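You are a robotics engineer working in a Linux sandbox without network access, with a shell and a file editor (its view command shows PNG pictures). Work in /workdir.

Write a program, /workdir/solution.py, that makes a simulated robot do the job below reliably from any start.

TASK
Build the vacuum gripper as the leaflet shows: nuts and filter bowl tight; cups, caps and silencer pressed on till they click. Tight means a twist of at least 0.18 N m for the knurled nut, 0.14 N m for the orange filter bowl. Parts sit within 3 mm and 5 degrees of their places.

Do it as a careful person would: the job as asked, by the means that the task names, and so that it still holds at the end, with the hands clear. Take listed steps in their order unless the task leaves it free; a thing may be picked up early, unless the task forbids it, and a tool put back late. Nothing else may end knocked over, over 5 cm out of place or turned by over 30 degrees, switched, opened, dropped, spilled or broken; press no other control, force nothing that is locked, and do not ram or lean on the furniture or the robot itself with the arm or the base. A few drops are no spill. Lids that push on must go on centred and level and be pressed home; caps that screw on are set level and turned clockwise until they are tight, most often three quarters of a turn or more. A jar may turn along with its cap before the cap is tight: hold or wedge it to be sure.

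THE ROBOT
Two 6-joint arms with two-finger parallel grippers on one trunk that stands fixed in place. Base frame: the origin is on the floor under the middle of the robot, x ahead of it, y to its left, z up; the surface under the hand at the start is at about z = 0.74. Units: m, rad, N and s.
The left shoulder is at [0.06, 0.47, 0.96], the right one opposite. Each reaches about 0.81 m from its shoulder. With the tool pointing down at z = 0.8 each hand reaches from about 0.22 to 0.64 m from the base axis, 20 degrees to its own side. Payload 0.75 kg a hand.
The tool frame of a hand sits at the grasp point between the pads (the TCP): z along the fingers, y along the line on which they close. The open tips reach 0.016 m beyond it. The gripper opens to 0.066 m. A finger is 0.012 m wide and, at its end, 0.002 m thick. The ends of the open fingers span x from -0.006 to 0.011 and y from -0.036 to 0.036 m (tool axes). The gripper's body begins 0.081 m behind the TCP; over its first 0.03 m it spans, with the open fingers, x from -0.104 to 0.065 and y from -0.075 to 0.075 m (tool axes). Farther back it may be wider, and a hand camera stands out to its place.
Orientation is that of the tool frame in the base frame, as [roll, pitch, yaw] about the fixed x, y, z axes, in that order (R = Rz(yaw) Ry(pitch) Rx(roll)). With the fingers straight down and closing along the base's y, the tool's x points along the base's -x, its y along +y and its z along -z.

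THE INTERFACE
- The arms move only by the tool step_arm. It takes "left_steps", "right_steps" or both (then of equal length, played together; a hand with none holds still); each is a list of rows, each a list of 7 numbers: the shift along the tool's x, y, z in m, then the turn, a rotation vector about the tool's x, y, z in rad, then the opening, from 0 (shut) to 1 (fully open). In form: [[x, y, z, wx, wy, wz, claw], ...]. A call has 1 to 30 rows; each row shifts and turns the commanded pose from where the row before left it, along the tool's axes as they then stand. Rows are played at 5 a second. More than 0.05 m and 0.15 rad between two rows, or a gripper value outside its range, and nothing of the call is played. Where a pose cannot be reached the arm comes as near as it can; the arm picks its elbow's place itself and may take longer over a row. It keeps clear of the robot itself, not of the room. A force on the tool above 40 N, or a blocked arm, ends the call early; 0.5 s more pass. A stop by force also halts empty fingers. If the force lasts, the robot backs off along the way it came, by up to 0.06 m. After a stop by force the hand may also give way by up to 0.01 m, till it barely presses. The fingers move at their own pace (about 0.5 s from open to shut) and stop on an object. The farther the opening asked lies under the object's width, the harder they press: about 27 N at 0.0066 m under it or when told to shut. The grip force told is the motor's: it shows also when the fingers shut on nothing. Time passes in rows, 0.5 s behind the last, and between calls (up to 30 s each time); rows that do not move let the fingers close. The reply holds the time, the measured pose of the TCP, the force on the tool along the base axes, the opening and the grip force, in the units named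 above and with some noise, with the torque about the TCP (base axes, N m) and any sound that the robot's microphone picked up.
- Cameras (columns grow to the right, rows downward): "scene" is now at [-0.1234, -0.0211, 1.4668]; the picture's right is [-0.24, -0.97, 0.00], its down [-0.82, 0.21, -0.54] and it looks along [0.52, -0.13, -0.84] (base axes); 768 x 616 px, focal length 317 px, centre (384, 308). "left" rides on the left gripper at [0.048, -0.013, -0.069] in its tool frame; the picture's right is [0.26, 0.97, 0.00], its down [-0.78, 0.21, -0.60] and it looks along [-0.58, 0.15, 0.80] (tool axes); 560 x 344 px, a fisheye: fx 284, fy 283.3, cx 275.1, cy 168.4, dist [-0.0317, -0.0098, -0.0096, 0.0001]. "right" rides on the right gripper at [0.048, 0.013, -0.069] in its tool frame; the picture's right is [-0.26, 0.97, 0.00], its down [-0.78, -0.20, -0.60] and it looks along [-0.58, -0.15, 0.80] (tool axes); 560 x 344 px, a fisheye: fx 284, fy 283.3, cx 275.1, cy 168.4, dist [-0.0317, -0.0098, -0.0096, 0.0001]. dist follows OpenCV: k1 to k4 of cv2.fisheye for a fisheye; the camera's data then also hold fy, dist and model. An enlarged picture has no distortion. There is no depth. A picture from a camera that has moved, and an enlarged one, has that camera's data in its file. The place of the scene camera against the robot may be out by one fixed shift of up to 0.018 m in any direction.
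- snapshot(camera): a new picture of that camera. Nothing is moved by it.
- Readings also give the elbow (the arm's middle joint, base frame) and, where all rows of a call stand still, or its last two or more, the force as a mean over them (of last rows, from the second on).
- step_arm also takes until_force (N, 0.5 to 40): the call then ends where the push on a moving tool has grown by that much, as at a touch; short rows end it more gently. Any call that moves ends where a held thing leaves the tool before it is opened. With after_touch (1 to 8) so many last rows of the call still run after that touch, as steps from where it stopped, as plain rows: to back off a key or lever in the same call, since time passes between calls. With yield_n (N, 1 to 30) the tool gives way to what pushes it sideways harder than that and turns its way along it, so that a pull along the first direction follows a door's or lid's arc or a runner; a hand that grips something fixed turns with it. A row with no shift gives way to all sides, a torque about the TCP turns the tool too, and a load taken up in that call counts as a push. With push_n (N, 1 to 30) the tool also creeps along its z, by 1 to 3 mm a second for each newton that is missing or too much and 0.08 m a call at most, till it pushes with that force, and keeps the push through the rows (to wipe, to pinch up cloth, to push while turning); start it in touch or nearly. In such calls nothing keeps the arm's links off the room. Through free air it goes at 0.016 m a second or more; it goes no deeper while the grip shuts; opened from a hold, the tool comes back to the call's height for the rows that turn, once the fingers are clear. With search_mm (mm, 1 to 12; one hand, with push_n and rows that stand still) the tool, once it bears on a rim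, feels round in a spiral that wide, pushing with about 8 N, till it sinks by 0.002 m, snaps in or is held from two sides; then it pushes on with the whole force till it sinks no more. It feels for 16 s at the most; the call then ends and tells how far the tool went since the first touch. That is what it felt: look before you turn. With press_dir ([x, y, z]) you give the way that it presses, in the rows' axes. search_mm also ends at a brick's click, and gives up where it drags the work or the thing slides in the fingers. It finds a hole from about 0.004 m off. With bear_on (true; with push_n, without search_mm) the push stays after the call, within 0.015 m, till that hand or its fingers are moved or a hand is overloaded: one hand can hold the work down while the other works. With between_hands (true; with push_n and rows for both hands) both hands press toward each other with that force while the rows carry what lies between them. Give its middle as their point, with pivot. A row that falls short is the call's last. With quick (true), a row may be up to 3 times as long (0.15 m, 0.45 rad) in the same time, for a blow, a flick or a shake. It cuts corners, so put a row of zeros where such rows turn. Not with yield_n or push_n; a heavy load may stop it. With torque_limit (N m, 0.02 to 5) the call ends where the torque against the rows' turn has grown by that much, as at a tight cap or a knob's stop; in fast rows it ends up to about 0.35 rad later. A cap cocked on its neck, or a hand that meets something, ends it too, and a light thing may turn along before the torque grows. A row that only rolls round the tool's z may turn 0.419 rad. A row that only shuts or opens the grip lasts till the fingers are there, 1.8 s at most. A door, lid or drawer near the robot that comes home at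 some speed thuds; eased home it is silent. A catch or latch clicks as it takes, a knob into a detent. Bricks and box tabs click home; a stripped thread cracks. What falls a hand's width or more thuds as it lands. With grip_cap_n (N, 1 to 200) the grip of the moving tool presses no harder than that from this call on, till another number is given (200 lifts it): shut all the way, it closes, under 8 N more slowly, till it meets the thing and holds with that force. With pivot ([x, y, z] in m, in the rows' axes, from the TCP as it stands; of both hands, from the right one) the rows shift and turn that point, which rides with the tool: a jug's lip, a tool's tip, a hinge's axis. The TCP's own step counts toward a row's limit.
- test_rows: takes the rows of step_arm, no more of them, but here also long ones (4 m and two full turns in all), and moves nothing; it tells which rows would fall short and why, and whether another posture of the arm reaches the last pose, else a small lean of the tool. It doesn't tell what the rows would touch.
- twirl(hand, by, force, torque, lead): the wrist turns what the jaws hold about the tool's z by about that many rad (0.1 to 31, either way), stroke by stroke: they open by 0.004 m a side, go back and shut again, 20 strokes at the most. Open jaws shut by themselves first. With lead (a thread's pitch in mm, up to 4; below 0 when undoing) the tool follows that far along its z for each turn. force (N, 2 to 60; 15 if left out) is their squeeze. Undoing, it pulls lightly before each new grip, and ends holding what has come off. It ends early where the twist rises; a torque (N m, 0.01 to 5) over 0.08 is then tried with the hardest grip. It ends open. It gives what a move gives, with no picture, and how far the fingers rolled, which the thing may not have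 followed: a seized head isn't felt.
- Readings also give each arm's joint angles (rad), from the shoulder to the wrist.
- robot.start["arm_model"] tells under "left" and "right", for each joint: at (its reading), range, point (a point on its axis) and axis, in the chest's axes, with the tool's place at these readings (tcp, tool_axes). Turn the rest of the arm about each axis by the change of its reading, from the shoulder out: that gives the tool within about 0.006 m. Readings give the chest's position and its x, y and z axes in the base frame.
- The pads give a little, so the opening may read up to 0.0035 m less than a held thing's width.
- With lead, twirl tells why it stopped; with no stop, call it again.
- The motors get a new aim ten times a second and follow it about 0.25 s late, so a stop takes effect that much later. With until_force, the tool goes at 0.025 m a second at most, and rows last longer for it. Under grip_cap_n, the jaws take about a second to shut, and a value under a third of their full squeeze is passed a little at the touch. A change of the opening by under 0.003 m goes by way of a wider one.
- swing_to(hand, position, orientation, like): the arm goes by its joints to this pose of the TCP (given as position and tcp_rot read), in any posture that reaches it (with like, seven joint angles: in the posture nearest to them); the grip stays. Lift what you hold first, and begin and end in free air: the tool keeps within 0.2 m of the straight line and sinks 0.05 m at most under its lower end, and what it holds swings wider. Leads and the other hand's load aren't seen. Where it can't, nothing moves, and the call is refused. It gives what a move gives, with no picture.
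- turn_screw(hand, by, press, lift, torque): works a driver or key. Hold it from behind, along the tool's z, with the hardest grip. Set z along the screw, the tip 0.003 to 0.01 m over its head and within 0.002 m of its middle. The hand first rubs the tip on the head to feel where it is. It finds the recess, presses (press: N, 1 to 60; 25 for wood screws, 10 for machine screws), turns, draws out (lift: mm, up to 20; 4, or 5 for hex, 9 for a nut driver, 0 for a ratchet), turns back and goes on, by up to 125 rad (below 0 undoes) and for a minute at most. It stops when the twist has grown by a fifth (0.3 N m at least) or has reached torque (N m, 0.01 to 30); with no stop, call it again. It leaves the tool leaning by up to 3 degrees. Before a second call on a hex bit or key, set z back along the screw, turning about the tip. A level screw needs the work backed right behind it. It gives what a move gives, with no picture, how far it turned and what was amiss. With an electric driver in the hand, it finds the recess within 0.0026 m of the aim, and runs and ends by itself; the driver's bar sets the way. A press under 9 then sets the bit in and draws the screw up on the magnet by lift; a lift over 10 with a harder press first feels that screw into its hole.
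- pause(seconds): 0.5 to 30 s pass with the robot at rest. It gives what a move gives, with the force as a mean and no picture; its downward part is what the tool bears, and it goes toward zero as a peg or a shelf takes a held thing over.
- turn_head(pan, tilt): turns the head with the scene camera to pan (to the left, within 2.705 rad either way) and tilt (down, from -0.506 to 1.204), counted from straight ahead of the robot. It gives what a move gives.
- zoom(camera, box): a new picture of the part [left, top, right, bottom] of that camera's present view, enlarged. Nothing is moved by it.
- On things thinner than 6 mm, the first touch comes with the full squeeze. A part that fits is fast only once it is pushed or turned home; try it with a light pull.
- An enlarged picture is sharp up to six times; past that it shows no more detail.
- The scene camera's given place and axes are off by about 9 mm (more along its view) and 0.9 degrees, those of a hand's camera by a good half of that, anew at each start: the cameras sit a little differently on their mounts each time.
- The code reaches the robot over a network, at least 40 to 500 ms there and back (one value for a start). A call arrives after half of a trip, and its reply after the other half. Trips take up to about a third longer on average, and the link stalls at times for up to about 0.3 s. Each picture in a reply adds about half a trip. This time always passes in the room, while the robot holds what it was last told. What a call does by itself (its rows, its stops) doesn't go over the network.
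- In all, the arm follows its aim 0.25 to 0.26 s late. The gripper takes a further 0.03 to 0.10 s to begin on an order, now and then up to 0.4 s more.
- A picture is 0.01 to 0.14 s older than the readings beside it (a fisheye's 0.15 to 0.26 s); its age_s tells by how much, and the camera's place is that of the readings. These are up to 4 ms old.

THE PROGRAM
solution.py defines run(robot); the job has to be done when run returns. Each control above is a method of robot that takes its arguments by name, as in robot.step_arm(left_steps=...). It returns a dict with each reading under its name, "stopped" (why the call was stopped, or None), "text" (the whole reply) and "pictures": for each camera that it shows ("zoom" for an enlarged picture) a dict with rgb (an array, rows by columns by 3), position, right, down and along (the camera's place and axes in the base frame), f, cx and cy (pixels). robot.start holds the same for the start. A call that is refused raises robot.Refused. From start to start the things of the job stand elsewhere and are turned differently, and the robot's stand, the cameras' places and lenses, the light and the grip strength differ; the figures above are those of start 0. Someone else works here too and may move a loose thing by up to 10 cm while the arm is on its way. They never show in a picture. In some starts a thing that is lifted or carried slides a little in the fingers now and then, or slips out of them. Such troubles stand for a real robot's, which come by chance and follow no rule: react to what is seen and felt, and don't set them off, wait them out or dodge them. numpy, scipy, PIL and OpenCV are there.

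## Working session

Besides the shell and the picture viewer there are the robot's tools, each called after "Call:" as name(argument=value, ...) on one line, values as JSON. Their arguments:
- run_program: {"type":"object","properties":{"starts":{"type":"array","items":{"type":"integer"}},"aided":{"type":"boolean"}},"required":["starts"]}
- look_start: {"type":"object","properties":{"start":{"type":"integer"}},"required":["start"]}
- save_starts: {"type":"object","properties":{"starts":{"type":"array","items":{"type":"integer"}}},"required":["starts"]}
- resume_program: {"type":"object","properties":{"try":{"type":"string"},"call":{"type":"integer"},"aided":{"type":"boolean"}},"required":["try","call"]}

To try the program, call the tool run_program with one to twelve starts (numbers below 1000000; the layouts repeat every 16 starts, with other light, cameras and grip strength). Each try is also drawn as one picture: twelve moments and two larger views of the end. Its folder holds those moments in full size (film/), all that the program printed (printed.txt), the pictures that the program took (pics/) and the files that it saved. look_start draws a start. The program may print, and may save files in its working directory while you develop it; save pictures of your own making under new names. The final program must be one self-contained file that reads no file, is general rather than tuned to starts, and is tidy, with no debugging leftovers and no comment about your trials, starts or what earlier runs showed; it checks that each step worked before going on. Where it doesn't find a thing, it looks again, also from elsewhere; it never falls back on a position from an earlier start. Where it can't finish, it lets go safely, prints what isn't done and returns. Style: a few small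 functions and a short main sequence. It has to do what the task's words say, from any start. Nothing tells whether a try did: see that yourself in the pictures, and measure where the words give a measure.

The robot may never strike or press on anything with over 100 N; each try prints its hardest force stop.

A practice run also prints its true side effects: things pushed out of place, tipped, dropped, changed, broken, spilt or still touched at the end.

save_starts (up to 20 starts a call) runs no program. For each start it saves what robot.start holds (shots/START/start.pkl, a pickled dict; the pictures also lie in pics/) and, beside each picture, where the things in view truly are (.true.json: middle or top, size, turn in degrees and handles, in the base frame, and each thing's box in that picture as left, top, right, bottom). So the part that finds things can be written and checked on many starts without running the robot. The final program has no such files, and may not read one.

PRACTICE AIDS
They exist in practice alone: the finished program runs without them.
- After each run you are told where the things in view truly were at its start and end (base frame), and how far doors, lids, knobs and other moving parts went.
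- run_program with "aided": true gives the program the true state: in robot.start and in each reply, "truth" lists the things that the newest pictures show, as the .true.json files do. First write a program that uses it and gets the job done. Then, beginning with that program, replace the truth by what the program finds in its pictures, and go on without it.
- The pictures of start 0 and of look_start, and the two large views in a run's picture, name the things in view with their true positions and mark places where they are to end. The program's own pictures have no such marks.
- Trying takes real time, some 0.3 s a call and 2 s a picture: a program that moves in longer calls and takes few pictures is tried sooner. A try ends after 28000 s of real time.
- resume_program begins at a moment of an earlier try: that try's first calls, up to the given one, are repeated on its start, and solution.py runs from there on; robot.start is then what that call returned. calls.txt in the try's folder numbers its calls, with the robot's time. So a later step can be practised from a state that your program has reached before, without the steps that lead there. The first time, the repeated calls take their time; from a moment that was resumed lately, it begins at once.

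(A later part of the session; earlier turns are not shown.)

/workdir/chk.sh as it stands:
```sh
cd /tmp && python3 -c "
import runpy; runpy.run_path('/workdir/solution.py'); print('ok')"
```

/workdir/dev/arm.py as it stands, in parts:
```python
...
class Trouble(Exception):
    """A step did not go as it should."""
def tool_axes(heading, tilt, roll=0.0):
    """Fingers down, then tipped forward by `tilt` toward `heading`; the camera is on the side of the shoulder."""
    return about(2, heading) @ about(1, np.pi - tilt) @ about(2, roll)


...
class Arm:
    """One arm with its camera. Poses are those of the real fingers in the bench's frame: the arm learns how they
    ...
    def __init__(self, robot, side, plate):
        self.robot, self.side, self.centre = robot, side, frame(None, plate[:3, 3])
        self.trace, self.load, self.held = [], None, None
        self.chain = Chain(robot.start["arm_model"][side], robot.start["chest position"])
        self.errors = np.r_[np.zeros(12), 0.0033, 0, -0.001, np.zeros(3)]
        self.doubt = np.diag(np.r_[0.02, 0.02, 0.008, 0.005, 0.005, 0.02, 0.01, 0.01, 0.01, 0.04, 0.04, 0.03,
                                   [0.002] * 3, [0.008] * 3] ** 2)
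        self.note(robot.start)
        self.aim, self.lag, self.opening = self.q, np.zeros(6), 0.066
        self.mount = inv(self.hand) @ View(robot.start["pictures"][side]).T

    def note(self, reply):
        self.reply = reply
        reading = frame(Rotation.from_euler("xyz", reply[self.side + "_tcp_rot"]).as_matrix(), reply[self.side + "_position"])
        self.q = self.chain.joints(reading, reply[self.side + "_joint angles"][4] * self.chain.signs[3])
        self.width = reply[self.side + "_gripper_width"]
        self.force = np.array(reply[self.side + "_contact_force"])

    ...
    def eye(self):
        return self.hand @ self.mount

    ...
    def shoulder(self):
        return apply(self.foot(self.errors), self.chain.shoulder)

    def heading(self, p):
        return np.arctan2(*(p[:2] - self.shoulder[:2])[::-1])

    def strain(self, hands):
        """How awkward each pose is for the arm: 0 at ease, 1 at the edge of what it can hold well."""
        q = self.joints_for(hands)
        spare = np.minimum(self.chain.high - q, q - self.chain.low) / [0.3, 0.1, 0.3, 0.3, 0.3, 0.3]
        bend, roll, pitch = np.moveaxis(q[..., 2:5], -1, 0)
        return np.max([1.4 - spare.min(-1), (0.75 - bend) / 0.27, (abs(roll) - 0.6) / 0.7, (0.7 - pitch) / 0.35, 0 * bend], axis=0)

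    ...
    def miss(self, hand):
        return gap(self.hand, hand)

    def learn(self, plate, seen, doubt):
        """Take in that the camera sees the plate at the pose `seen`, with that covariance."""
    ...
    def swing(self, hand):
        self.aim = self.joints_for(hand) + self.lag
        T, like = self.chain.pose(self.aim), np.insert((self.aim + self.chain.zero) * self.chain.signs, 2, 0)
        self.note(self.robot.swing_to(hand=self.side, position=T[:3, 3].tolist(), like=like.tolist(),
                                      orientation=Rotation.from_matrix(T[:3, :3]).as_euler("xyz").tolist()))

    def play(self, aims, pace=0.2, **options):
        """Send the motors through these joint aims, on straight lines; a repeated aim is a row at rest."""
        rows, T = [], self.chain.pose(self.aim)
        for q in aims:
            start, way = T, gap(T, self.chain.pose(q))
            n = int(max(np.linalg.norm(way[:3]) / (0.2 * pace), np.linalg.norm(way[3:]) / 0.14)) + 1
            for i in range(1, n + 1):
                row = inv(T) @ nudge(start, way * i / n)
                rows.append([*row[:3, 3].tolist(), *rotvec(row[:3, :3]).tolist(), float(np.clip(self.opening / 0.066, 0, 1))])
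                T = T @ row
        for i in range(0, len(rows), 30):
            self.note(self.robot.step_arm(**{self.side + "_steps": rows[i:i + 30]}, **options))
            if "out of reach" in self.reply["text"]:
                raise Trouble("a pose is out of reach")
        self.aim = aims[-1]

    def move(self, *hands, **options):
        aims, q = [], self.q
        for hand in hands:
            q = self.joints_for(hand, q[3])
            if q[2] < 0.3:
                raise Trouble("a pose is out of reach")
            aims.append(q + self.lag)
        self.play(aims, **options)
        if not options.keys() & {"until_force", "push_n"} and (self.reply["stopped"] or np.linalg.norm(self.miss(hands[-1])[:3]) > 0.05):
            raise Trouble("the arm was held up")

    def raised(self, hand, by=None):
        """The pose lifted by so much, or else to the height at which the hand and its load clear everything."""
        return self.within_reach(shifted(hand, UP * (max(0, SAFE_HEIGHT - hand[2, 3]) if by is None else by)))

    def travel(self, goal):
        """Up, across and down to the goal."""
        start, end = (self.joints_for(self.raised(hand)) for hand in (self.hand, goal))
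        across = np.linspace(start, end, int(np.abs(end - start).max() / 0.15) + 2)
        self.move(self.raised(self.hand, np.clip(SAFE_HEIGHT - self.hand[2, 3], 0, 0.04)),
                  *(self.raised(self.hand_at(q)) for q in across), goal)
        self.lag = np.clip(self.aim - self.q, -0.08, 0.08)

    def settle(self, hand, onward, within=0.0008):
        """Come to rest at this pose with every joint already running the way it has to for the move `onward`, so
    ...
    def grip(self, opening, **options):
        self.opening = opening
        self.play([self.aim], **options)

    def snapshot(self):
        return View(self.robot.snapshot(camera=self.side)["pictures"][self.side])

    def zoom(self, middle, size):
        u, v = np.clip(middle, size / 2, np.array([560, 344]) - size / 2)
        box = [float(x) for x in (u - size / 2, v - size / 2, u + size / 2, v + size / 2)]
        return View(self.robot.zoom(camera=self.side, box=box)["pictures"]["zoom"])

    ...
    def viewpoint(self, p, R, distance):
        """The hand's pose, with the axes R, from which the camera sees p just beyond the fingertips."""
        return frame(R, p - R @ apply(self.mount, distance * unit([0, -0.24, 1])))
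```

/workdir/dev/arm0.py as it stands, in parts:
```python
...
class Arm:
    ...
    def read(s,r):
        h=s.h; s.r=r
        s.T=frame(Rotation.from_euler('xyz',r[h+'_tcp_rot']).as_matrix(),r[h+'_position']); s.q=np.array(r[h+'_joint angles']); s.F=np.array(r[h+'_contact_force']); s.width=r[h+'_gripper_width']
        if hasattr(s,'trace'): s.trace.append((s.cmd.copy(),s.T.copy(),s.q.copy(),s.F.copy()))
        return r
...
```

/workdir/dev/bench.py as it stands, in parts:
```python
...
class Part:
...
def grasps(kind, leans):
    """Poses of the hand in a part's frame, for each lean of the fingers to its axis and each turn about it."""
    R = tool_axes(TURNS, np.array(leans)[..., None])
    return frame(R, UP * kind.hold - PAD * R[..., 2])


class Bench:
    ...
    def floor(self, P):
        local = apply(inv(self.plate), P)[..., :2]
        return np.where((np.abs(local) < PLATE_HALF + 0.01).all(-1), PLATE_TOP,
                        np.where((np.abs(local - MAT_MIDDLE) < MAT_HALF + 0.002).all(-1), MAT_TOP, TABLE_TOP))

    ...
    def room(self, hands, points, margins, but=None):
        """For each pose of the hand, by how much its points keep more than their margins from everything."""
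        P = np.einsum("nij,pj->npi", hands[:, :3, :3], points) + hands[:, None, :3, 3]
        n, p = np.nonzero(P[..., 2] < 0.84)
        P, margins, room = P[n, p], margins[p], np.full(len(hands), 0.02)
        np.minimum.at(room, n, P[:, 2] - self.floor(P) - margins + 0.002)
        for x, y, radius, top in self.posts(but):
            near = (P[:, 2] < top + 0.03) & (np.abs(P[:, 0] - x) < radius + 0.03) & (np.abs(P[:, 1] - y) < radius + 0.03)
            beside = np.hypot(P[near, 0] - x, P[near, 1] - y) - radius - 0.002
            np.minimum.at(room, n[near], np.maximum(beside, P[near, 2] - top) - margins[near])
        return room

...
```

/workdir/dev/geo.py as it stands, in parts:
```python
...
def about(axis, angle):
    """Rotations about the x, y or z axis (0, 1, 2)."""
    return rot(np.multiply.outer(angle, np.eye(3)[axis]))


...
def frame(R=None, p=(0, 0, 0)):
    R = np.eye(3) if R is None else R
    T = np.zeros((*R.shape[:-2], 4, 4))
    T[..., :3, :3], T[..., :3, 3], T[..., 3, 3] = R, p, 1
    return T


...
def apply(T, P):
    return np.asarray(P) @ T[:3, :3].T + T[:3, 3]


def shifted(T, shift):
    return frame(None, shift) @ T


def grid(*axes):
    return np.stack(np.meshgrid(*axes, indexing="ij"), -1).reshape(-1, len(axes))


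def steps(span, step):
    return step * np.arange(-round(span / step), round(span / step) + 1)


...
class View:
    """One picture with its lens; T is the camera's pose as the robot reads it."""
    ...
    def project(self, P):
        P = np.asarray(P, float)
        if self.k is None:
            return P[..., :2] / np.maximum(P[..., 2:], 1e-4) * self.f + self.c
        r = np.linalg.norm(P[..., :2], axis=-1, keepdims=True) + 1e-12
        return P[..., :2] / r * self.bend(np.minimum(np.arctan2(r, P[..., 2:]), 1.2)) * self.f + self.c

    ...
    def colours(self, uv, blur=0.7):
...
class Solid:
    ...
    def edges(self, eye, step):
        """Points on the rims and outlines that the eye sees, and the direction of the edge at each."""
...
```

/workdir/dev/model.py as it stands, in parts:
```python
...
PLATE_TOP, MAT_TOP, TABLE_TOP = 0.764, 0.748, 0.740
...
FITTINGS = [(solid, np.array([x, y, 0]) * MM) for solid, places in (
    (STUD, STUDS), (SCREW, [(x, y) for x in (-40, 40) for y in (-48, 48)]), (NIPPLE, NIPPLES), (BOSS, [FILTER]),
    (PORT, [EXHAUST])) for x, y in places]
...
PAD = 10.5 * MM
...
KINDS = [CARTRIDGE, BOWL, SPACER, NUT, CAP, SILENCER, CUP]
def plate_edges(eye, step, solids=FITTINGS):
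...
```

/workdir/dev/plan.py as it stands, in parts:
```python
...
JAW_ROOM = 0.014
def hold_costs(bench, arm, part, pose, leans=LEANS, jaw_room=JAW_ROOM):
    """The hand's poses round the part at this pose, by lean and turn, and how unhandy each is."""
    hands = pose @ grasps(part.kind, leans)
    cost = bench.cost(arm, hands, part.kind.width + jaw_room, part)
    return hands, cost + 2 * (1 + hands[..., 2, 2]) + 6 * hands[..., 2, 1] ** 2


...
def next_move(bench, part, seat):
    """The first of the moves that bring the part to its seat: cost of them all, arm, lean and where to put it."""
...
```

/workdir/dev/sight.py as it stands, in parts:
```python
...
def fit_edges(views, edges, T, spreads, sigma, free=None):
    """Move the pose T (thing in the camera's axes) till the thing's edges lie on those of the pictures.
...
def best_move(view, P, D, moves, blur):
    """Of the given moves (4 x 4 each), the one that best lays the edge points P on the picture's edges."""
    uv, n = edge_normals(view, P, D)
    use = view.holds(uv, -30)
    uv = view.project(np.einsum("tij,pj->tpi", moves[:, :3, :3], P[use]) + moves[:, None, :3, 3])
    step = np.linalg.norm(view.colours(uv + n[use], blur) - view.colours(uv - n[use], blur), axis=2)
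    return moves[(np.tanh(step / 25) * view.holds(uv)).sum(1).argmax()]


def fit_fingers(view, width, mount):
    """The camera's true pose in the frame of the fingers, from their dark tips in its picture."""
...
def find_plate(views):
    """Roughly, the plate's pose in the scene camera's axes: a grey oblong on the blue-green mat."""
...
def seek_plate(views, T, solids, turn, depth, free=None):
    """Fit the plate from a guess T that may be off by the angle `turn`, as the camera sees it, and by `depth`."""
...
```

```bash
cd /workdir/dev && python3 - <<'E'
s=open('sight.py').read()
s=s.replace("""    step = np.linalg.norm(view.colours(uv + n[use], blur) - view.colours(uv - n[use], blur), axis=2)
""","""    across = n[use] * max(1, 0.7 * blur)
    step = np.linalg.norm(view.colours(uv + across, blur) - view.colours(uv - across, blur), axis=2)
""")
s+='''

def seek_part(view, solid, T, moves, doubt, free):
    """Fit a part from a guess T that may be off by any of the moves; `doubt` is how far it may then stray."""
    pixel = np.linalg.norm(T[:3, 3]) / view.f[0]
    P, D = solid.edges(inv(T)[:3, 3], MM)
    P, D = apply(T, P), D @ T[:3, :3].T
    blur = max(1.5, round(0.4 * MM / pixel, 1))
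    T = best_move(view, P[free(P)], D[free(P)], moves, blur) @ T
    return fit_edges([view], lambda eye: solid.edges(eye, 2.5 * pixel), T, blur * np.array([2.5, 2, 1.5, 1, 0.8, 0.7]), doubt, free)
'''
open('sight.py','w').write(s)
s=open('arm.py').read()
s=s.replace("""        self.mount = inv(self.hand) @ View(robot.start["pictures"][side]).T
""","""        self.lens = View(robot.start["pictures"][side])
        self.mount = inv(self.hand) @ self.lens.T
""")
s=s.replace("""            if "out of reach" in self.reply["text"]:
                raise Trouble("a pose is out of reach")
        self.aim = aims[-1]
""","""            if "out of reach" in self.reply["text"] or self.reply["stopped"] and not options:
                self.aim = self.q
                raise Trouble("the arm was held up")
        self.aim = aims[-1]
""")
s=s.replace("""        if not options.keys() & {"until_force", "push_n"} and (self.reply["stopped"] or np.linalg.norm(self.miss(hands[-1])[:3]) > 0.05):
            raise Trouble("the arm was held up")
""","")
s=s.replace('''    def snapshot(self):''','''    def press(self, force, rows=1, **options):
        """Push straight down with this force."""
        self.play([self.aim] * rows, push_n=force, press_dir=(-self.hand[2, :3]).tolist(), **options)
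        self.aim = self.q + self.lag

    def snapshot(self):''')
open('arm.py','w').write(s)
s=open('bench.py').read()
s=s.replace(" - margins + 0.002)"," - margins)")
open('bench.py','w').write(s)
s=open('plan.py').read()
s=s.replace("""    hands = pose @ grasps(part.kind, leans)
    cost = bench.cost(arm, hands, part.kind.width + jaw_room, part)
    return hands, cost + 2 * (1 + hands[..., 2, 2]) + 6 * hands[..., 2, 1] ** 2
""","""    hands, width = pose @ grasps(part.kind, leans), part.kind.width + jaw_room
    tips = np.einsum("...ij,pj->...pi", hands[..., :3, :], grid([-0.005, 0.005], [-width / 2, width / 2], [0.0163], [1]))
    lift = np.clip((bench.floor(tips) + 0.0015 - tips[..., 2]).max(-1), 0, 0.004)
    hands[..., 2, 3] += lift
    return hands, bench.cost(arm, hands, width, part) + 2 * (1 + hands[..., 2, 2]) + 6 * hands[..., 2, 1] ** 2 + 300 * lift
""")
open('plan.py','w').write(s)
E
cat > job.py <<'E'
from plan import *

# ---------------------------------------------------------------- looking with the hands


def log(*a):
    pass


def doubt_in(R, shift, turn):
    """A covariance in a camera's axes, from how far a thing may shift along and turn about the axes R."""
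    axes = np.kron(np.eye(2), R)
    return axes @ np.diag(np.r_[shift, turn] ** 2) @ axes.T


def look_at_plate(bench, arm, off=0.0):
    """Take a picture, and learn from the plate in it where the hand is; the guess may be `off` by this angle."""
    view, guess, solids = arm.snapshot(), inv(arm.eye) @ bench.plate, bench.solids()
    if off:
        seen, share, doubt = seek_plate([view], guess, solids, off, 0.015, arm.sees_past_load)
    else:
        seen, share, doubt = fit_edges([view], lambda eye: plate_edges(eye, 0.0012, solids), guess, [6, 5, 4, 3, 2, 1.5, 1, 1],
                                       [0.005] * 3 + [0.03] * 3, arm.sees_past_load)
    x=gap(arm.hand,bench.plate@inv(seen)@inv(arm.mount)); log('  plate view',round(share,2),x[:3]*1000,np.degrees(x[3:]),'sd',np.sqrt(np.diag(doubt))[:3]*1000)
    if share > 0.45:
        arm.learn(bench.plate, seen, doubt)
    return view


def look_at_part(arm, part):
    """Find the part near where it should be, and give the share of its edges that were seen."""
    to_eye, solid = inv(arm.eye), part.kind.solid
    middle, R = apply(to_eye, part.middle), to_eye[:3, :3]
    view = arm.zoom(arm.lens.project(middle), min(330, 570 * (solid.reach + 0.016) / np.linalg.norm(middle)))
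    moves = frame(None, np.zeros(3)) + np.zeros((41 * 41, 1, 1))
    moves[:, :3, 3] = grid(steps(0.012, 0.0006), steps(0.012, 0.0006), [0]) @ R.T
    tilt = 0.01 if part.pose[2, 2] > 0.999 else 0.15
    seen, share, _ = seek_part(view, solid, to_eye @ part.pose, moves, doubt_in(R, [0.003, 0.003, 0.0015], [tilt] * 3), arm.sees)
    x=gap(part.pose,arm.eye@seen); log('  part view',round(share,2),x[:3]*1000,np.degrees(x[3:]))
    if share > 0.5:
        part.pose = arm.eye @ seen
    return share


def look_at_load(arm, view):
    """Find how the part sits between the fingers."""
    to_eye, slips = inv(arm.mount), grid(steps(0.006, 0.00075), steps(0.006, 0.00075), steps(0.3, 0.075))
    pads = to_eye @ frame(None, UP * PAD)
    moves = pads @ frame(about(1, slips[:, 2]), slips[:, [0, 0, 1]] * [1, 0, 1]) @ inv(pads)
    doubt = doubt_in(to_eye[:3, :3], [0.002, 0.0004, 0.002], [0.01, 0.05, 0.01])
    seen, share, C = seek_part(view, arm.load.kind.solid, to_eye @ arm.held, moves, doubt, arm.sees)
    x=gap(arm.held,arm.mount@seen); log('  load view',round(share,2),x[:3]*1000,np.degrees(x[3:]),'sd',np.sqrt(np.diag(C))*1000)
    if share < 0.4:
        raise Trouble(f"the {arm.load.kind.name} is not in the hand")
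    arm.held = arm.mount @ seen


# ---------------------------------------------------------------- handling parts


def best_hold(bench, arm, part, lean, near=None):
    hands, cost = hold_costs(bench, arm, part, part.pose, [lean])
    if near is not None:
        cost = cost + 3 - np.einsum("...ij,ij", hands[..., :3, :3], near[:3, :3])
    if not np.isfinite(cost.min()):
        raise Trouble(f"there is no hold on the {part.kind.name}")
    return hands[0, cost.argmin()]


def pick(bench, arm, part, lean):
    kind, hand = part.kind, best_hold(bench, arm, part, lean)
    arm.opening = 0.066
    arm.travel(arm.raised(hand, max(0.04, 0.82 - hand[2, 3])))
    if look_at_part(arm, part) < 0.5:
        raise Trouble(f"the {kind.name} is not where it was")
    hand = best_hold(bench, arm, part, lean, hand)
    arm.opening = kind.width + JAW_ROOM
    arm.settle(shifted(hand, 0.015 * UP), -0.015 * UP, 0.0012)
    arm.move(hand, pace=0.04)
    m=arm.miss(hand); log('  pick miss',m[:3]*1000,np.degrees(m[3:]),len(arm.trace)); arm.trace.clear()
    arm.grip(0)
    arm.held = inv(arm.hand) @ part.pose
    arm.held[1, 3] -= apply(arm.held, UP * kind.hold)[1]
    log('  width',arm.width,arm.reply[arm.side+'_finger_force'],'held',apply(arm.held, UP * kind.hold)*1000)
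    if abs(arm.width - kind.width + 0.0015) > 0.004:
        raise Trouble(f"the fingers missed the {kind.name}")
    arm.load = part
    bench.loose.remove(part)


def hand_for(bench, arm, pose, near=None):
    """The handiest pose of the hand that puts its load at this pose, turned any way about its own axis."""
    hands = pose @ frame(about(2, np.arange(0, 2 * np.pi, 0.03))) @ inv(arm.held)
    if near is not None:
        return hands[np.einsum("nij,ij->n", hands[:, :3, :3], near[:3, :3]).argmax()]
    cost = bench.cost(arm, hands, arm.load.kind.width + 0.008) + 6 * hands[:, 2, 1] ** 2
    if not np.isfinite(cost.min()):
        raise Trouble(f"the {arm.load.kind.name} sits badly in the hand")
    return hands[cost.argmin()]


def let_go(arm):
    part = arm.load
    part.pose = arm.hand @ arm.held
    arm.grip(part.kind.width + 0.008)
    arm.load = None
    return part


def line_up(bench, arm, seat):
    """Bring the load to rest just over its seat's fitting; give the hand's pose for having it home."""
    over = UP * (arm.load.kind.way_in + 0.009)
    hand = hand_for(bench, arm, seat)
    arm.travel(shifted(hand, over + 0.008 * UP))
    for _ in range(3):
        look_at_load(arm, look_at_plate(bench, arm))
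        hand = hand_for(bench, arm, seat, hand)
        m=arm.miss(shifted(hand, over)); log('  line-up miss',m[:3]*1000,np.degrees(m[3:]),len(arm.trace)); arm.trace.clear()
        if _ and np.linalg.norm(m[:2]) < 0.001:
            break
        arm.settle(shifted(hand, over), -0.015 * UP)
    return hand


def set_down(bench, arm, pose):
    hand = hand_for(bench, arm, pose)
    arm.travel(shifted(hand, 0.04 * UP))
    look_at_load(arm, arm.snapshot())
    hand = hand_for(bench, arm, pose, hand)
    arm.move(shifted(hand, 0.01 * UP), pace=0.06)
    arm.lag = arm.aim - arm.q
    arm.move(shifted(hand, -0.002 * UP), pace=0.03)
    m=arm.miss(hand); log('  set down miss',m[:3]*1000)
    part = let_go(arm)
    part.pose = shifted(pose, (part.middle - Part(part.kind, pose).middle) * [1, 1, 0])
    bench.loose.append(part)
E
cat > base.py <<'E'
import job
from job import *
import pickle,time
LOG=open('log.txt','w')
def log(*a): print(*a,file=LOG,flush=True)
job.log=log
np.set_printoptions(precision=2,suppress=True,linewidth=170)
NAMES={k.name.split()[-1]:k for k in KINDS}
class Spy:
    def __init__(s,robot): s.robot=robot; s.start=robot.start; s.Refused=robot.Refused; s.n=0; s.loud=False; s.truth=None; s.clock=0
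    def __getattr__(s,name):
        def call(**kw):
            r=getattr(s.robot,name)(**kw); s.n+=1; s.clock=r.get('clock',s.clock)
            if r.get('truth'): s.truth=r['truth']['things'] if isinstance(r['truth'],dict) else r['truth']
            lines=[l for l in r['text'].split('\n') if l.strip() and not any(l.startswith(k) for k in ('left_','right_','clock','chest','head pan','left joints','right joints','stopped in'))]
            if name not in ('snapshot','zoom') and (s.loud or r.get('stopped') or 'ound' in r['text'] or 'short' in r['text'] or 'push_n' in kw or name=='twirl'): log('   #',s.n,name,{k:v for k,v in kw.items() if not isinstance(v,list) and k!='hand'},(r.get('stopped') or '')[:150],'|',' '.join(lines)[:500])
            return r
        return call
def scene_zoom(robot,middle,w=128):
    h=w*616/768; u,v=middle
    return View(robot.zoom(camera='scene',box=[float(x) for x in (u-w/2,v-h/2,u+w/2,v+h/2)])['pictures']['zoom'])
def park_pose(arm):
    s=np.sign(arm.shoulder[1]); return frame(tool_axes(0.4*s,0),[0.30,0.58*s,1.02])
def setup(robot):
    b=Bench(); b.robot=robot
    b.arms=[Arm(robot,h,frame(None,[0.5,0,0.76])) for h in ('left','right')]
    for a in b.arms:
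        a.swing(park_pose(a)); a.grip(0.04); a.mount,sh=fit_fingers(a.zoom((275,172),330),a.width,a.mount); log('fingers',sh,a.mount[:3,3]*1000); a.opening=0.066
    robot.turn_head(pan=0,tilt=0.9)
    b.scene=v=View(robot.snapshot(camera='scene')['pictures']['scene'])
    T=find_plate([v]); z=scene_zoom(robot,v.project(T[:3,3])); T,sh,_=seek_plate([z],T,FITTINGS,0.015,0.025)
    W=z.T@T; b.plate=frame(rot([0,0,np.arctan2(W[1,0],W[0,0])]),[*W[:2,3],PLATE_TOP]); b.eye=b.plate@inv(T); log('plate',sh,W[:3,3])
    return b
def best_view(b,a,p,turn,tilt,roll,dist,spare):
    o=grid(turn+steps(0.4,0.2),tilt+steps(0.4,0.1),[roll]); H=a.viewpoint(p,tool_axes(a.heading(p)+o[:,0],o[:,1],o[:,2]),dist)
    c=b.cost(a,shifted(H,[0,0,-spare]),0.066)+np.where(a.strain(H)<1,0,np.inf)+10*((o-[turn,tilt,roll])**2).sum(1)
    return H[c.argmin()] if np.isfinite(c.min()) else None
def calibrate(b,a):
    p=b.plate[:3,3]
    for i,(turn,tilt,roll,dist) in enumerate(((0,0.4,0,0.24),(0.6,0.5,0.5,0.21),(-0.6,0.5,-0.5,0.21),(0,0.2,1.5,0.19),(0,0.2,-1.5,0.19),(0,0.7,0,0.2))):
        H=best_view(b,a,p,turn,tilt,roll,dist,0.04 if i==0 else 0.025)
        if H is None: log('no view',i); continue
        if i==0: a.swing(a.raised(H))
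        a.travel(H); a.play([a.aim]); look_at_plate(b,a,(0.15,0.06,0.05,0.05,0.05,0.03)[i])
    log('cal',a.errors*1000)
    a.move(a.raised(a.hand)); a.swing(park_pose(a))
def true_parts(b,start):
    P=pickle.load(open('/workdir/dev/trueplates.pkl','rb'))[start%16]; b.W=b.plate@inv(P)
    t=b.robot.start['truth']; t=t['things'] if isinstance(t,dict) else t
    for x in t:
        k=NAMES[x['name'].split()[-1]]; Rm=about(2,np.radians(x['yaw']-90))@about(1,np.radians(x['tilt'])); b.loose.append(Part(k,b.W@frame(Rm,x['centre']-Rm@k.solid.middle)))
def true_of(b,part):
    c=[t for t in b.robot.truth or [] if t['name'].split()[-1]==part.kind.name.split()[-1]]
    if not c: return None
    t=min(c,key=lambda t:np.linalg.norm(apply(b.W,t['centre'])-part.middle))
    return np.round(apply(inv(b.plate)@b.W,t['centre'])*1000-[0,0,part.kind.solid.high*500],1).tolist(),t['yaw'],t['tilt'],{k:v for k,v in t.items() if k not in ('name','centre','yaw','tilt','size','box','foot_top_z')}
E
cat > ../solution.py <<'E'
import sys,os; sys.path.insert(0,'/workdir/dev')
from base import *
def use(b,arm):
    for a in b.arms:
        if a is not arm and np.linalg.norm(a.miss(park_pose(a))[:3])>0.1: a.move(a.raised(a.hand,0.04),a.raised(a.hand)); a.swing(park_pose(a))
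def screw(b,a,part):
    k=part.kind
    hands,cost=hold_costs(b,a,part,part.pose,[0.0],0.008)
    for i in range(4):
        if abs(a.hand[2,2])<0.995: log('tilted: no twirl'); break
        r=b.robot.twirl(hand=a.side,by=3.2,force=15,lead=1.5); a.note(r); a.opening=a.width
        a.snapshot(); log('  twirl',true_of(b,part),'hand z',a.hand[2,3]*1000,'torque',r[a.side+'_ft_torque'])
    if abs(a.hand[2,2])>0.995:
        r=b.robot.twirl(hand=a.side,by=12,force=15,lead=1.5,torque=0.25); a.note(r); a.opening=a.width
        a.snapshot(); log('  twirl',true_of(b,part),'hand z',a.hand[2,3]*1000,'torque',r[a.side+'_ft_torque'])
    a.aim=a.q+a.lag
def fit(b,kind,seat):
    for _ in range(3):
        parts=[p for p in b.loose if p.kind is kind and p.pose[2,2]>0.99]
        if not parts: return
        cost,a,lean,pose,p=min(((*next_move(b,p,seat),p) for p in parts),key=lambda m:m[0])
        if a is None: return
        if kind.finish=='screw' and abs(lean)<0.35 and np.isfinite(hold_costs(b,a,p,seat,[0.],.008)[1].min()+hold_costs(b,a,p,p.pose,[0.])[1].min()): lean=0
        log(b.robot.n,round(b.robot.clock),kind.name,a.side,round(lean,1),'seat' if pose is seat else 'relay',(inv(b.plate)@pose)[:2,3]*1000)
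        use(b,a); pick(b,a,p,lean)
        if pose is seat: break
        set_down(b,a,pose)
    hand=line_up(b,a,seat); f0=a.force
    a.press(22 if kind.finish=='click' else 10,search_mm=4)
    p.pose=a.hand@a.held; a.snapshot(); log('  pressed: miss',a.miss(hand)[:3]*1000,'force',a.force-f0,true_of(b,p))
    if kind.finish=='screw': screw(b,a,p)
    let_go(a); p.pose=seat; b.fitted.append(p)
    a.move(a.raised(a.hand,0.03),a.raised(a.hand)); a.swing(a.hand); a.snapshot(); log('  after',true_of(b,p))
def run(robot):
    robot=Spy(robot); b=setup(robot); true_parts(b,int(os.getcwd().split('start')[-1]))
    for a in b.arms: calibrate(b,a)
    for kind in KINDS:
        seats=sorted((b.plate@frame(None,p) for p in kind.seats),key=lambda T:-min(np.linalg.norm(T[:3,3]-a.shoulder) for a in b.arms))
        for seat in seats[-2:]: fit(b,kind,seat)
    use(b,None)
E
cd ..; sh chk.sh
```

```text
ok
```

Call:
run_program(starts=[12,4], aided=true)

```text
start 12: the program crashed; ended at 629 s after 209 calls; force stops 0; side effects: none; picture: runs/016_start12/film.png
truly, at the start (base frame, m): blue spacer middle [0.592, -0.152, 0.756], turned 124.0 degrees; blue spacer middle [0.313, 0.161, 0.756], turned 95.0 degrees; blue spacer middle [0.356, -0.112, 0.756], turned 79.0 degrees; blue spacer middle [0.326, 0.28, 0.756], turned 164.0 degrees; filter cartridge middle [0.475, 0.278, 0.761], turned -18.0 degrees; knurled nut middle [0.308, 0.213, 0.754], turned 45.0 degrees; suction cup middle [0.398, -0.397, 0.761], turned -132.0 degrees; knurled nut middle [0.61, 0.203, 0.748], turned -107.0 degrees; suction cup middle [0.523, -0.269, 0.761], turned 109.0 degrees; knurled nut middle [0.48, 0.143, 0.754], turned -59.0 degrees; suction cup middle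 [0.52, 0.089, 0.761], turned 10.0 degrees; knurled nut middle [0.47, 0.319, 0.754], turned 150.0 degrees; suction cup middle [0.411, -0.326, 0.761], turned -132.0 degrees; red blanking cap middle [0.374, -0.161, 0.756], turned 63.0 degrees; orange filter bowl middle [0.349, -0.001, 0.764], turned -68.0 degrees; bronze silencer middle [0.356, -0.307, 0.766], turned -54.0 degrees
truly, at the end (base frame, m): blue spacer middle [0.447, -0.145, 0.774], turned -4.0 degrees; blue spacer middle [0.313, 0.161, 0.756], turned 95.0 degrees; blue spacer middle [0.523, -0.145, 0.774], turned 123.0 degrees; blue spacer middle [0.326, 0.28, 0.756], turned 164.0 degrees; knurled nut middle [0.308, 0.213, 0.754], turned 45.0 degrees; suction cup middle [0.398, -0.397, 0.761], turned -132.0 degrees; knurled nut middle [0.61, 0.203, 0.748], turned -107.0 degrees; suction cup middle [0.523, -0.269, 0.761], turned 109.0 degrees; knurled nut middle [0.523, -0.145, 0.797], turned 69.0 degrees; suction cup middle [0.52, 0.089, 0.761], turned 10.0 degrees; knurled nut middle [0.47, 0.319, 0.754], turned 150.0 degrees; suction cup middle [0.411, -0.326, 0.761], turned -132.0 degrees; red blanking cap middle [0.609, -0.219, 0.748], turned -60.0 degrees; red blanking cap middle [0.374, -0.161, 0.756], turned 63.0 degrees; orange filter bowl middle [0.482, -0.035, 0.788], turned -110.0 degrees; bronze silencer middle [0.356, -0.307, 0.766], turned -54.0 degrees
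Traceback (most recent call last):
  File "solution.py", line 39, in run
    for seat in seats[-2:]: fit(b,kind,seat)
                            ~~~^^^^^^^^^^^^^
  File "solution.py", line 33, in fit
    a.move(a.raised(a.hand,0.03),a.raised(a.hand)); a.swing(a.hand); a.snapshot(); log('  after',true_of(b,p))
    ~~~~~~^^^^^^^^^^^^^^^^^^^^^^^^^^^^^^^^^^^^^^^^
  File "/workdir/dev/arm.py", line 159, in move
    self.play(aims, **options)
    ~~~~~~~~~^^^^^^^^^^^^^^^^^
  File "/workdir/dev/arm.py", line 149, in play
    raise Trouble("the arm was held up")
arm.Trouble: the arm was held up

start 4: the program crashed; ended at 86 s after 48 calls; force stops 0; side effects: none; picture: runs/016_start4/film.png
truly, at the start (base frame, m): blue spacer middle [0.598, 0.165, 0.756], turned -101.0 degrees; blue spacer middle [0.398, 0.206, 0.756], turned 87.0 degrees; blue spacer middle [0.374, -0.135, 0.756], turned -90.0 degrees; blue spacer middle [0.353, -0.305, 0.756], turned 58.0 degrees; filter cartridge middle [0.584, 0.129, 0.761], turned 115.0 degrees; knurled nut middle [0.333, -0.208, 0.754], turned -128.0 degrees; suction cup middle [0.528, -0.338, 0.761], turned 111.0 degrees; knurled nut middle [0.343, 0.035, 0.754], turned 178.0 degrees; suction cup middle [0.598, -0.427, 0.761], turned -111.0 degrees; knurled nut middle [0.342, 0.182, 0.754], turned -141.0 degrees; suction cup middle [0.414, -0.5, 0.761], turned -10.0 degrees; knurled nut middle [0.515, 0.174, 0.754], turned 140.0 degrees; suction cup middle [0.402, -0.409, 0.761], turned -101.0 degrees; red blanking cap middle [0.456, -0.443, 0.756], turned 161.0 degrees; red blanking cap middle [0.572, -0.169, 0.756], turned -151.0 degrees; orange filter bowl middle [0.325, -0.101, 0.764], turned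 -15.0 degrees
truly, at the end (base frame, m): blue spacer middle [0.398, 0.206, 0.756], turned 87.0 degrees; blue spacer middle [0.374, -0.135, 0.756], turned -90.0 degrees; blue spacer middle [0.353, -0.305, 0.756], turned 58.0 degrees; filter cartridge middle [0.584, 0.129, 0.761], turned 115.0 degrees; knurled nut middle [0.333, -0.208, 0.754], turned -128.0 degrees; suction cup middle [0.528, -0.338, 0.761], turned 111.0 degrees; knurled nut middle [0.343, 0.035, 0.754], turned 178.0 degrees; suction cup middle [0.598, -0.427, 0.761], turned -111.0 degrees; knurled nut middle [0.342, 0.182, 0.754], turned -141.0 degrees; suction cup middle [0.414, -0.5, 0.761], turned -10.0 degrees; knurled nut middle [0.515, 0.174, 0.754], turned 140.0 degrees; suction cup middle [0.402, -0.409, 0.761], turned -101.0 degrees; red blanking cap middle [0.456, -0.443, 0.756], turned 161.0 degrees; red blanking cap middle [0.572, -0.169, 0.756], turned -151.0 degrees; orange filter bowl middle [0.325, -0.101, 0.764], turned -15.0 degrees; bronze silencer middle [0.527, -0.48, 0.766], turned 111.0 degrees
Traceback (most recent call last):
  File "solution.py", line 39, in run
    for seat in seats[-2:]: fit(b,kind,seat)
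                            ~~~^^^^^^^^^^^^^
  File "solution.py", line 25, in fit
    use(b,a); pick(b,a,p,lean)
              ~~~~^^^^^^^^^^^^
  File "/workdir/dev/job.py", line 75, in pick
    raise Trouble(f"the {kind.name} is not where it was")
arm.Trouble: the filter cartridge is not where it was
```

```bash
cd /workdir; cat runs/016_start12/log.txt | cut -c1-420; echo; tail -6 runs/016_start4/log.txt | cut -c1-300
```

```text
fingers 1.0 [ 48.63 -11.49 -70.8 ]
fingers 0.98736936 [ 42.09  11.51 -66.68]
plate 0.8393071 [ 0.51 -0.07  0.78]
  plate view 0.8 [23.32 -2.8  -2.59] [-0.65  1.46  3.47] sd [0.12 0.16 0.48]
  plate view 0.84 [ 0.34  0.28 -0.07] [-0.17  0.06  0.05] sd [0.12 0.13 0.36]
  plate view 0.79 [-0.04  0.11  0.17] [-0.01 -0.1  -0.03] sd [0.11 0.14 0.38]
  plate view 0.77 [ 0.9  -0.14  0.17] [-0.05  0.07  0.  ] sd [0.1  0.13 0.37]
  plate view 0.86 [-0.    0.26 -0.23] [-0.15  0.01 -0.14] sd [0.09 0.12 0.37]
  plate view 0.82 [-0.   -0.03  0.12] [-0.04 -0.03 -0.01] sd [0.1  0.12 0.33]
cal [ 23.41  -2.91  -2.14  -0.55   0.17  13.74   5.91  -0.27  -1.22 -15.92   5.33 -35.33   3.69  -0.23  -0.42  -0.82   2.34  -2.53]
  plate view 0.77 [25.49 -1.09 -3.04] [-2.6  -1.72  3.25] sd [0.12 0.17 0.5 ]
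  plate view 0.76 [ 0.14 -0.17 -0.03] [-0.35  0.38  0.21] sd [0.11 0.16 0.43]
  plate view 0.77 [-0.01 -0.2   0.42] [ 0.38  0.11 -0.  ] sd [0.12 0.14 0.39]
  plate view 0.79 [0.33 1.5  0.27] [-0.22  0.24  0.13] sd [0.1  0.14 0.35]
  plate view 0.79 [ 0.21 -0.14  0.09] [-0.22  0.12  0.1 ] sd [0.1  0.13 0.34]
  plate view 0.77 [ 0.07  0.25 -0.07] [ 0.03  0.1  -0.15] sd [0.11 0.14 0.37]
cal [ 17.94   5.19  -2.22  -0.4    2.29  25.43   4.51   2.32  -1.99 -56.63   2.84  -3.71   3.69   0.24  -0.65   1.32   5.41  -0.32]
52 84 filter cartridge left -0.5 seat [-28.  -0.]
  part view 1.0 [-5.5  -0.03 -3.02] [-0.24 -0.01 -0.  ]
  pick miss [-1.87  0.02 -0.36] [0.01 0.49 0.01] 2
  width 0.0126 32.8 held [-0.13  0.    9.47]
  plate view 0.91 [0.26 0.44 0.24] [ 0.18 -0.02  0.3 ] sd [0.08 0.09 0.21]
  load view 0.73 [ 4.56 -0.06 -4.52] [-0.1   0.18 -0.05] sd [ 0.26  0.33  1.21 13.82  9.32 10.12]
  line-up miss [ -6.99  -0.35 -15.71] [ 0.11  0.74 -0.79] 0
  plate view 0.89 [-0.29 -0.18  0.55] [-0.14 -0.04 -0.2 ] sd [0.07 0.07 0.16]
  load view 0.41 [-1.62 -0.05  4.69] [-0.05  4.16 -0.02] sd [ 0.32  0.73  1.29 30.72 11.31 11.06]
  line-up miss [2.19 1.22 7.2 ] [ 3.72  1.76 -0.31] 4
  plate view 0.89 [-0.95 -0.87  0.49] [ 0.1  -0.02 -0.07] sd [0.07 0.08 0.17]
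  load view 0.67 [ 5.07 -0.11 -3.04] [-0.1   5.5  -0.04] sd [ 0.21  0.45  1.14 17.87  8.62 10.  ]
  line-up miss [-0.59  2.68 -2.47] [5.23 2.35 0.26] 4
   # 76 step_arm {'push_n': 10, 'search_mm': 4}  | the left tool went since the first touch: [-0.0003, -0.0001, -0.0004]
  pressed: miss [ -0.05  -1.83 -12.61] force [-12.9  12.6   6.5] ([-33.8, 1.2, 10.0], -156.0, 8, {})
  after ([-35.9, 0.2, 10.0], -156.0, 0, {})
81 151 filter bowl right 0.2 seat [-28.  -0.]
  part view 0.68 [-2.16 -1.01 -4.85] [0.02 0.03 0.  ]
  pick miss [-0.12  0.9   1.66] [-0.01 -0.06  0.32] 4
  width 0.0329 33.1 held [-1.35 -0.    8.06]
  plate view 0.72 [ 0.06 -0.31  4.17] [-0.33 -0.14 -0.05] sd [0.11 0.11 0.19]
  load view 0.65 [-0.34 -0.3  -3.49] [-0.04 -0.07  0.01] sd [0.13 0.12 0.27 6.92 8.19 7.74]
  line-up miss [ -2.84   3.55 -11.25] [ 0.33 -0.17  0.53] 0
  plate view 0.8 [-0.71  0.17 -1.51] [ 0.27  0.04 -0.02] sd [0.1  0.1  0.17]
  load view 0.64 [ 0.01 -0.05  0.02] [ 0.09  0.02 -0.02] sd [0.12 0.12 0.26 7.04 8.17 7.71]
  line-up miss [ 0.36 -0.86  0.91] [-0.06  0.18 -0.05] 3
   # 98 step_arm {'push_n': 10, 'search_mm': 4}  | the right tool went since the first touch: [-0.0014, -0.0008, -0.0001]
  pressed: miss [ 1.07  0.17 -6.34] force [ -9.3 -13.1  12.6] ([-27.8, 1.1, 6.5], -61.0, 0, {})
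tilted: no twirl
  after ([-34.9, -1.8, 7.5], -106.0, 19, {})
103 201 spacer right 0.0 seat [75. 38.]
  part view 0.94 [-1.22  0.09 -3.18] [ 0.28 -0.27 -0.  ]
  pick miss [0.76 1.83 1.47] [ 0.18 -0.48  0.05] 2
  width 0.0175 33.2 held [0.98 0.   9.5 ]
  plate view 0.8 [1.52 0.87 1.16] [-0.56 -0.16 -0.02] sd [0.17 0.2  0.38]
  load view 0.71 [-0.51 -0.13 -2.76] [-0.01  0.3   0.  ] sd [ 0.15  0.2   0.64 14.55  9.48  9.69]
  line-up miss [-0.45  0.42 -9.61] [-0.18 -0.58 -0.31] 0
  plate view 0.82 [-0.22  3.12  3.04] [ 0.07 -0.35  0.39] sd [0.18 0.22 0.41]
  load view 0.72 [-0.16 -0.07  0.23] [ 0.05 -0.07 -0.  ] sd [ 0.15  0.18  0.61 13.8   9.47  9.68]
  line-up miss [-0.22 -2.3  -3.23] [-0.4   0.14 -0.15] 4
  plate view 0.8 [ 1.07 -2.29 -0.44] [-0.41 -0.44 -0.22] sd [0.19 0.21 0.38]
  load view 0.7 [ 0.02 -0.02 -0.01] [ 0.07 -0.   -0.  ] sd [ 0.15  0.18  0.61 13.73  9.5   9.7 ]
  line-up miss [-2.48  2.   -1.53] [0.19 0.15 0.22] 4
   # 126 step_arm {'push_n': 10, 'search_mm': 4}  | the right tool went since the first touch: [0.0016, 0.0009, 0.0001]
  pressed: miss [-2.99 -0.98 -3.46] force [14.1  7.8  5.2] ([74.5, 40.2, 2.0], 162.0, 2, {})
  after ([75.5, 39.2, 2.0], 124.0, 0, {})
131 269 spacer right -0.2 seat [ 75. -38.]
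  part view 0.84 [ 1.04  1.78 -4.73] [-0.04 -0.16  0.  ]
  pick miss [ 1.46 -1.68 -0.39] [-0.11  0.16 -0.1 ] 5
  width 0.0175 33.2 held [-0.13 -0.   14.3 ]
  plate view 0.56 [-3.02 -0.6   0.37] [-0.44 -0.07  0.06] sd [0.14 0.13 0.47]
  load view 0.82 [ 1.82 -0.23 -8.33] [-0.12 -0.15 -0.03] sd [ 0.14  0.2   0.57 13.96  9.02  9.84]
  line-up miss [  2.86   3.2  -18.24] [-0.11 -0.14 -0.24] 0
  plate view 0.54 [ 0.86  0.37 -0.75] [-0.06 -0.01 -0.07] sd [0.12 0.12 0.38]
  load view 0.82 [ 0.09  0.02 -0.14] [-0.03  0.05 -0.01] sd [ 0.13  0.2   0.55 13.58  8.92  9.81]
  line-up miss [ 0.47 -0.65 -0.11] [-0.13  0.15  0.15] 4
   # 149 step_arm {'push_n': 10, 'search_mm': 4} stopped in row 1 (right hand): it sank and bears again, or is held from two sides; the commanded pose is now the measured one | the right tool went since the first touch: [-0.0006, -0.0005, -0.0273]
  pressed: miss [ 0.32 -0.42 -5.  ] force [ 6.6  5.4 -1.3] ([74.8, -37.8, 4.0], -4.0, 2, {})
  after ([74.8, -37.8, 2.0], -4.0, 0, {})
154 314 nut left 0.0 relay [ -70.  -167.5]
  part view 0.72 [-4.44 -0.76 -2.23] [-0.17 -0.07 -0.  ]
  pick miss [ 4.12 -1.05  1.68] [-0.54 -0.94  0.01] 8
  width 0.0255 32.7 held [0.81 0.   9.75]
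  load view 0.82 [ 0.46  0.05 -1.53] [-0.07  0.68  0.  ] sd [ 0.14  0.16  0.64 20.   10.32 10.13]
  set down miss [ 2.19 -1.77  0.73]
170 347 nut right 0 seat [75. 38.]
  part view 0.66 [ 2.76 -1.24 -3.4 ] [ 0.02 -0.21  0.  ]
  pick miss [2.05 2.02 0.79] [ 0.54 -0.47  0.15] 4
  width 0.0252 32.8 held [ 2.48 -0.   11.77]
  plate view 0.8 [-0.77 -0.72  1.12] [0.35 0.09 0.03] sd [0.17 0.21 0.42]
  load view 0.74 [-0.43 -0.25 -3.45] [-0.08  0.55  0.  ] sd [ 0.13  0.14  0.54 17.93 10.13 10.05]
  line-up miss [  3.17  -0.69 -10.23] [-0.48 -0.37 -0.24] 0
  plate view 0.81 [ 1.55 -0.51 -0.07] [ 0.18 -0.35 -0.12] sd [0.18 0.23 0.43]
  load view 0.77 [-0.16 -0.05  0.23] [-0.06 -0.12  0.  ] sd [ 0.12  0.14  0.53 17.34 10.1  10.03]
  line-up miss [-1.63 -1.3  -0.44] [-0.05  0.16 -0.15] 4
  plate view 0.83 [-1.24  0.76 -2.14] [ 0.3  -0.2   0.16] sd [0.18 0.22 0.41]
  load view 0.78 [ 0.04  0.01 -0.06] [-0.04 -0.02  0.  ] sd [ 0.13  0.14  0.53 16.9  10.01  9.99]
  line-up miss [-0.92 -0.32  3.13] [-0.38  0.04 -0.04] 4
   # 196 step_arm {'push_n': 10, 'search_mm': 4} stopped in row 1 (right hand): it sank and bears again, or is held from two sides; the commanded pose is now the measured one | the right tool went since the first touch: [0.0, -0.0003, -0.0058]
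  pressed: miss [-1.74 -1.01 -9.69] force [17.5 12.2  2.4] ([75.5, 39.2, 27.0], 156.0, 0, {})
   # 198 twirl {'by': 3.2, 'force': 15, 'lead': 1.5}  | fingers rolled: 0.995 strokes: 4
  twirl ([75.5, 39.2, 27.0], 101.0, 0, {}) hand z 801.3862979537265 torque [0.19, -0.15, -0.06]
   # 200 twirl {'by': 3.2, 'force': 15, 'lead': 1.5} the force on the tool changed by as much as was asked; the commanded pose is now the measured one | stopped: the force on the tool changed by as much as was asked; the commanded pose is now the measured one fingers rolled: 0.0 strokes: 0
  twirl ([75.5, 39.2, 27.0], 100.0, 0, {}) hand z 804.3788731651566 torque [0.02, -0.27, 0.03]
   # 202 twirl {'by': 3.2, 'force': 15, 'lead': 1.5}  | fingers rolled: 0.681 strokes: 3
  twirl ([75.5, 39.2, 27.0], 68.0, 0, {}) hand z 791.6595057405674 torque [0.1, -0.02, -0.03]
   # 204 twirl {'by': 3.2, 'force': 15, 'lead': 1.5} the arm has no room for the strokes | fingers rolled: 0.052 strokes: 3 stopped: the arm has no room for the strokes
  twirl ([75.5, 39.2, 27.0], 69.0, 0, {}) hand z 787.8866638707698 torque [-0.31, 0.15, 0.06]
   # 206 twirl {'by': 12, 'force': 15, 'lead': 1.5, 'torque': 0.25} the arm has no room for the strokes | fingers rolled: 0.052 strokes: 3 stopped: the arm has no room for the strokes
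  twirl ([76.5, 39.1, 27.0], 69.0, 0, {}) hand z 784.3487112224755 torque [-0.29, 0.15, 0.07]
   # 209 step_arm {}  | right hand out of reach, approached as far as the arm can: row 3 (row 3: joint 6 at its end (1 is at the shoulder); short by 0.036 m and 0.017 rad)

  plate view 0.76 [-0.73  0.54 -0.63] [-0.16 -0.26  0.04] sd [0.1  0.12 0.31]
  plate view 0.77 [0.13 0.39 0.33] [-0.17  0.06  0.03] sd [0.1  0.14 0.37]
  plate view 0.78 [-0.12  0.11 -0.08] [ 0.06  0.11 -0.05] sd [0.11 0.15 0.38]
cal [ 21.5   -3.38  -2.72  -2.14  -0.98   5.33  -1.59   1.49  -2.18 -12.38 -36.52 -49.13   3.47   0.49  -0.7   -0.47   1.88  -3.52]
45 76 filter cartridge left -0.5 relay [-170.   -77.5]
  part view 0.03 [-10.08   7.54  -0.04] [ 0.    0.02 -0.  ]
```

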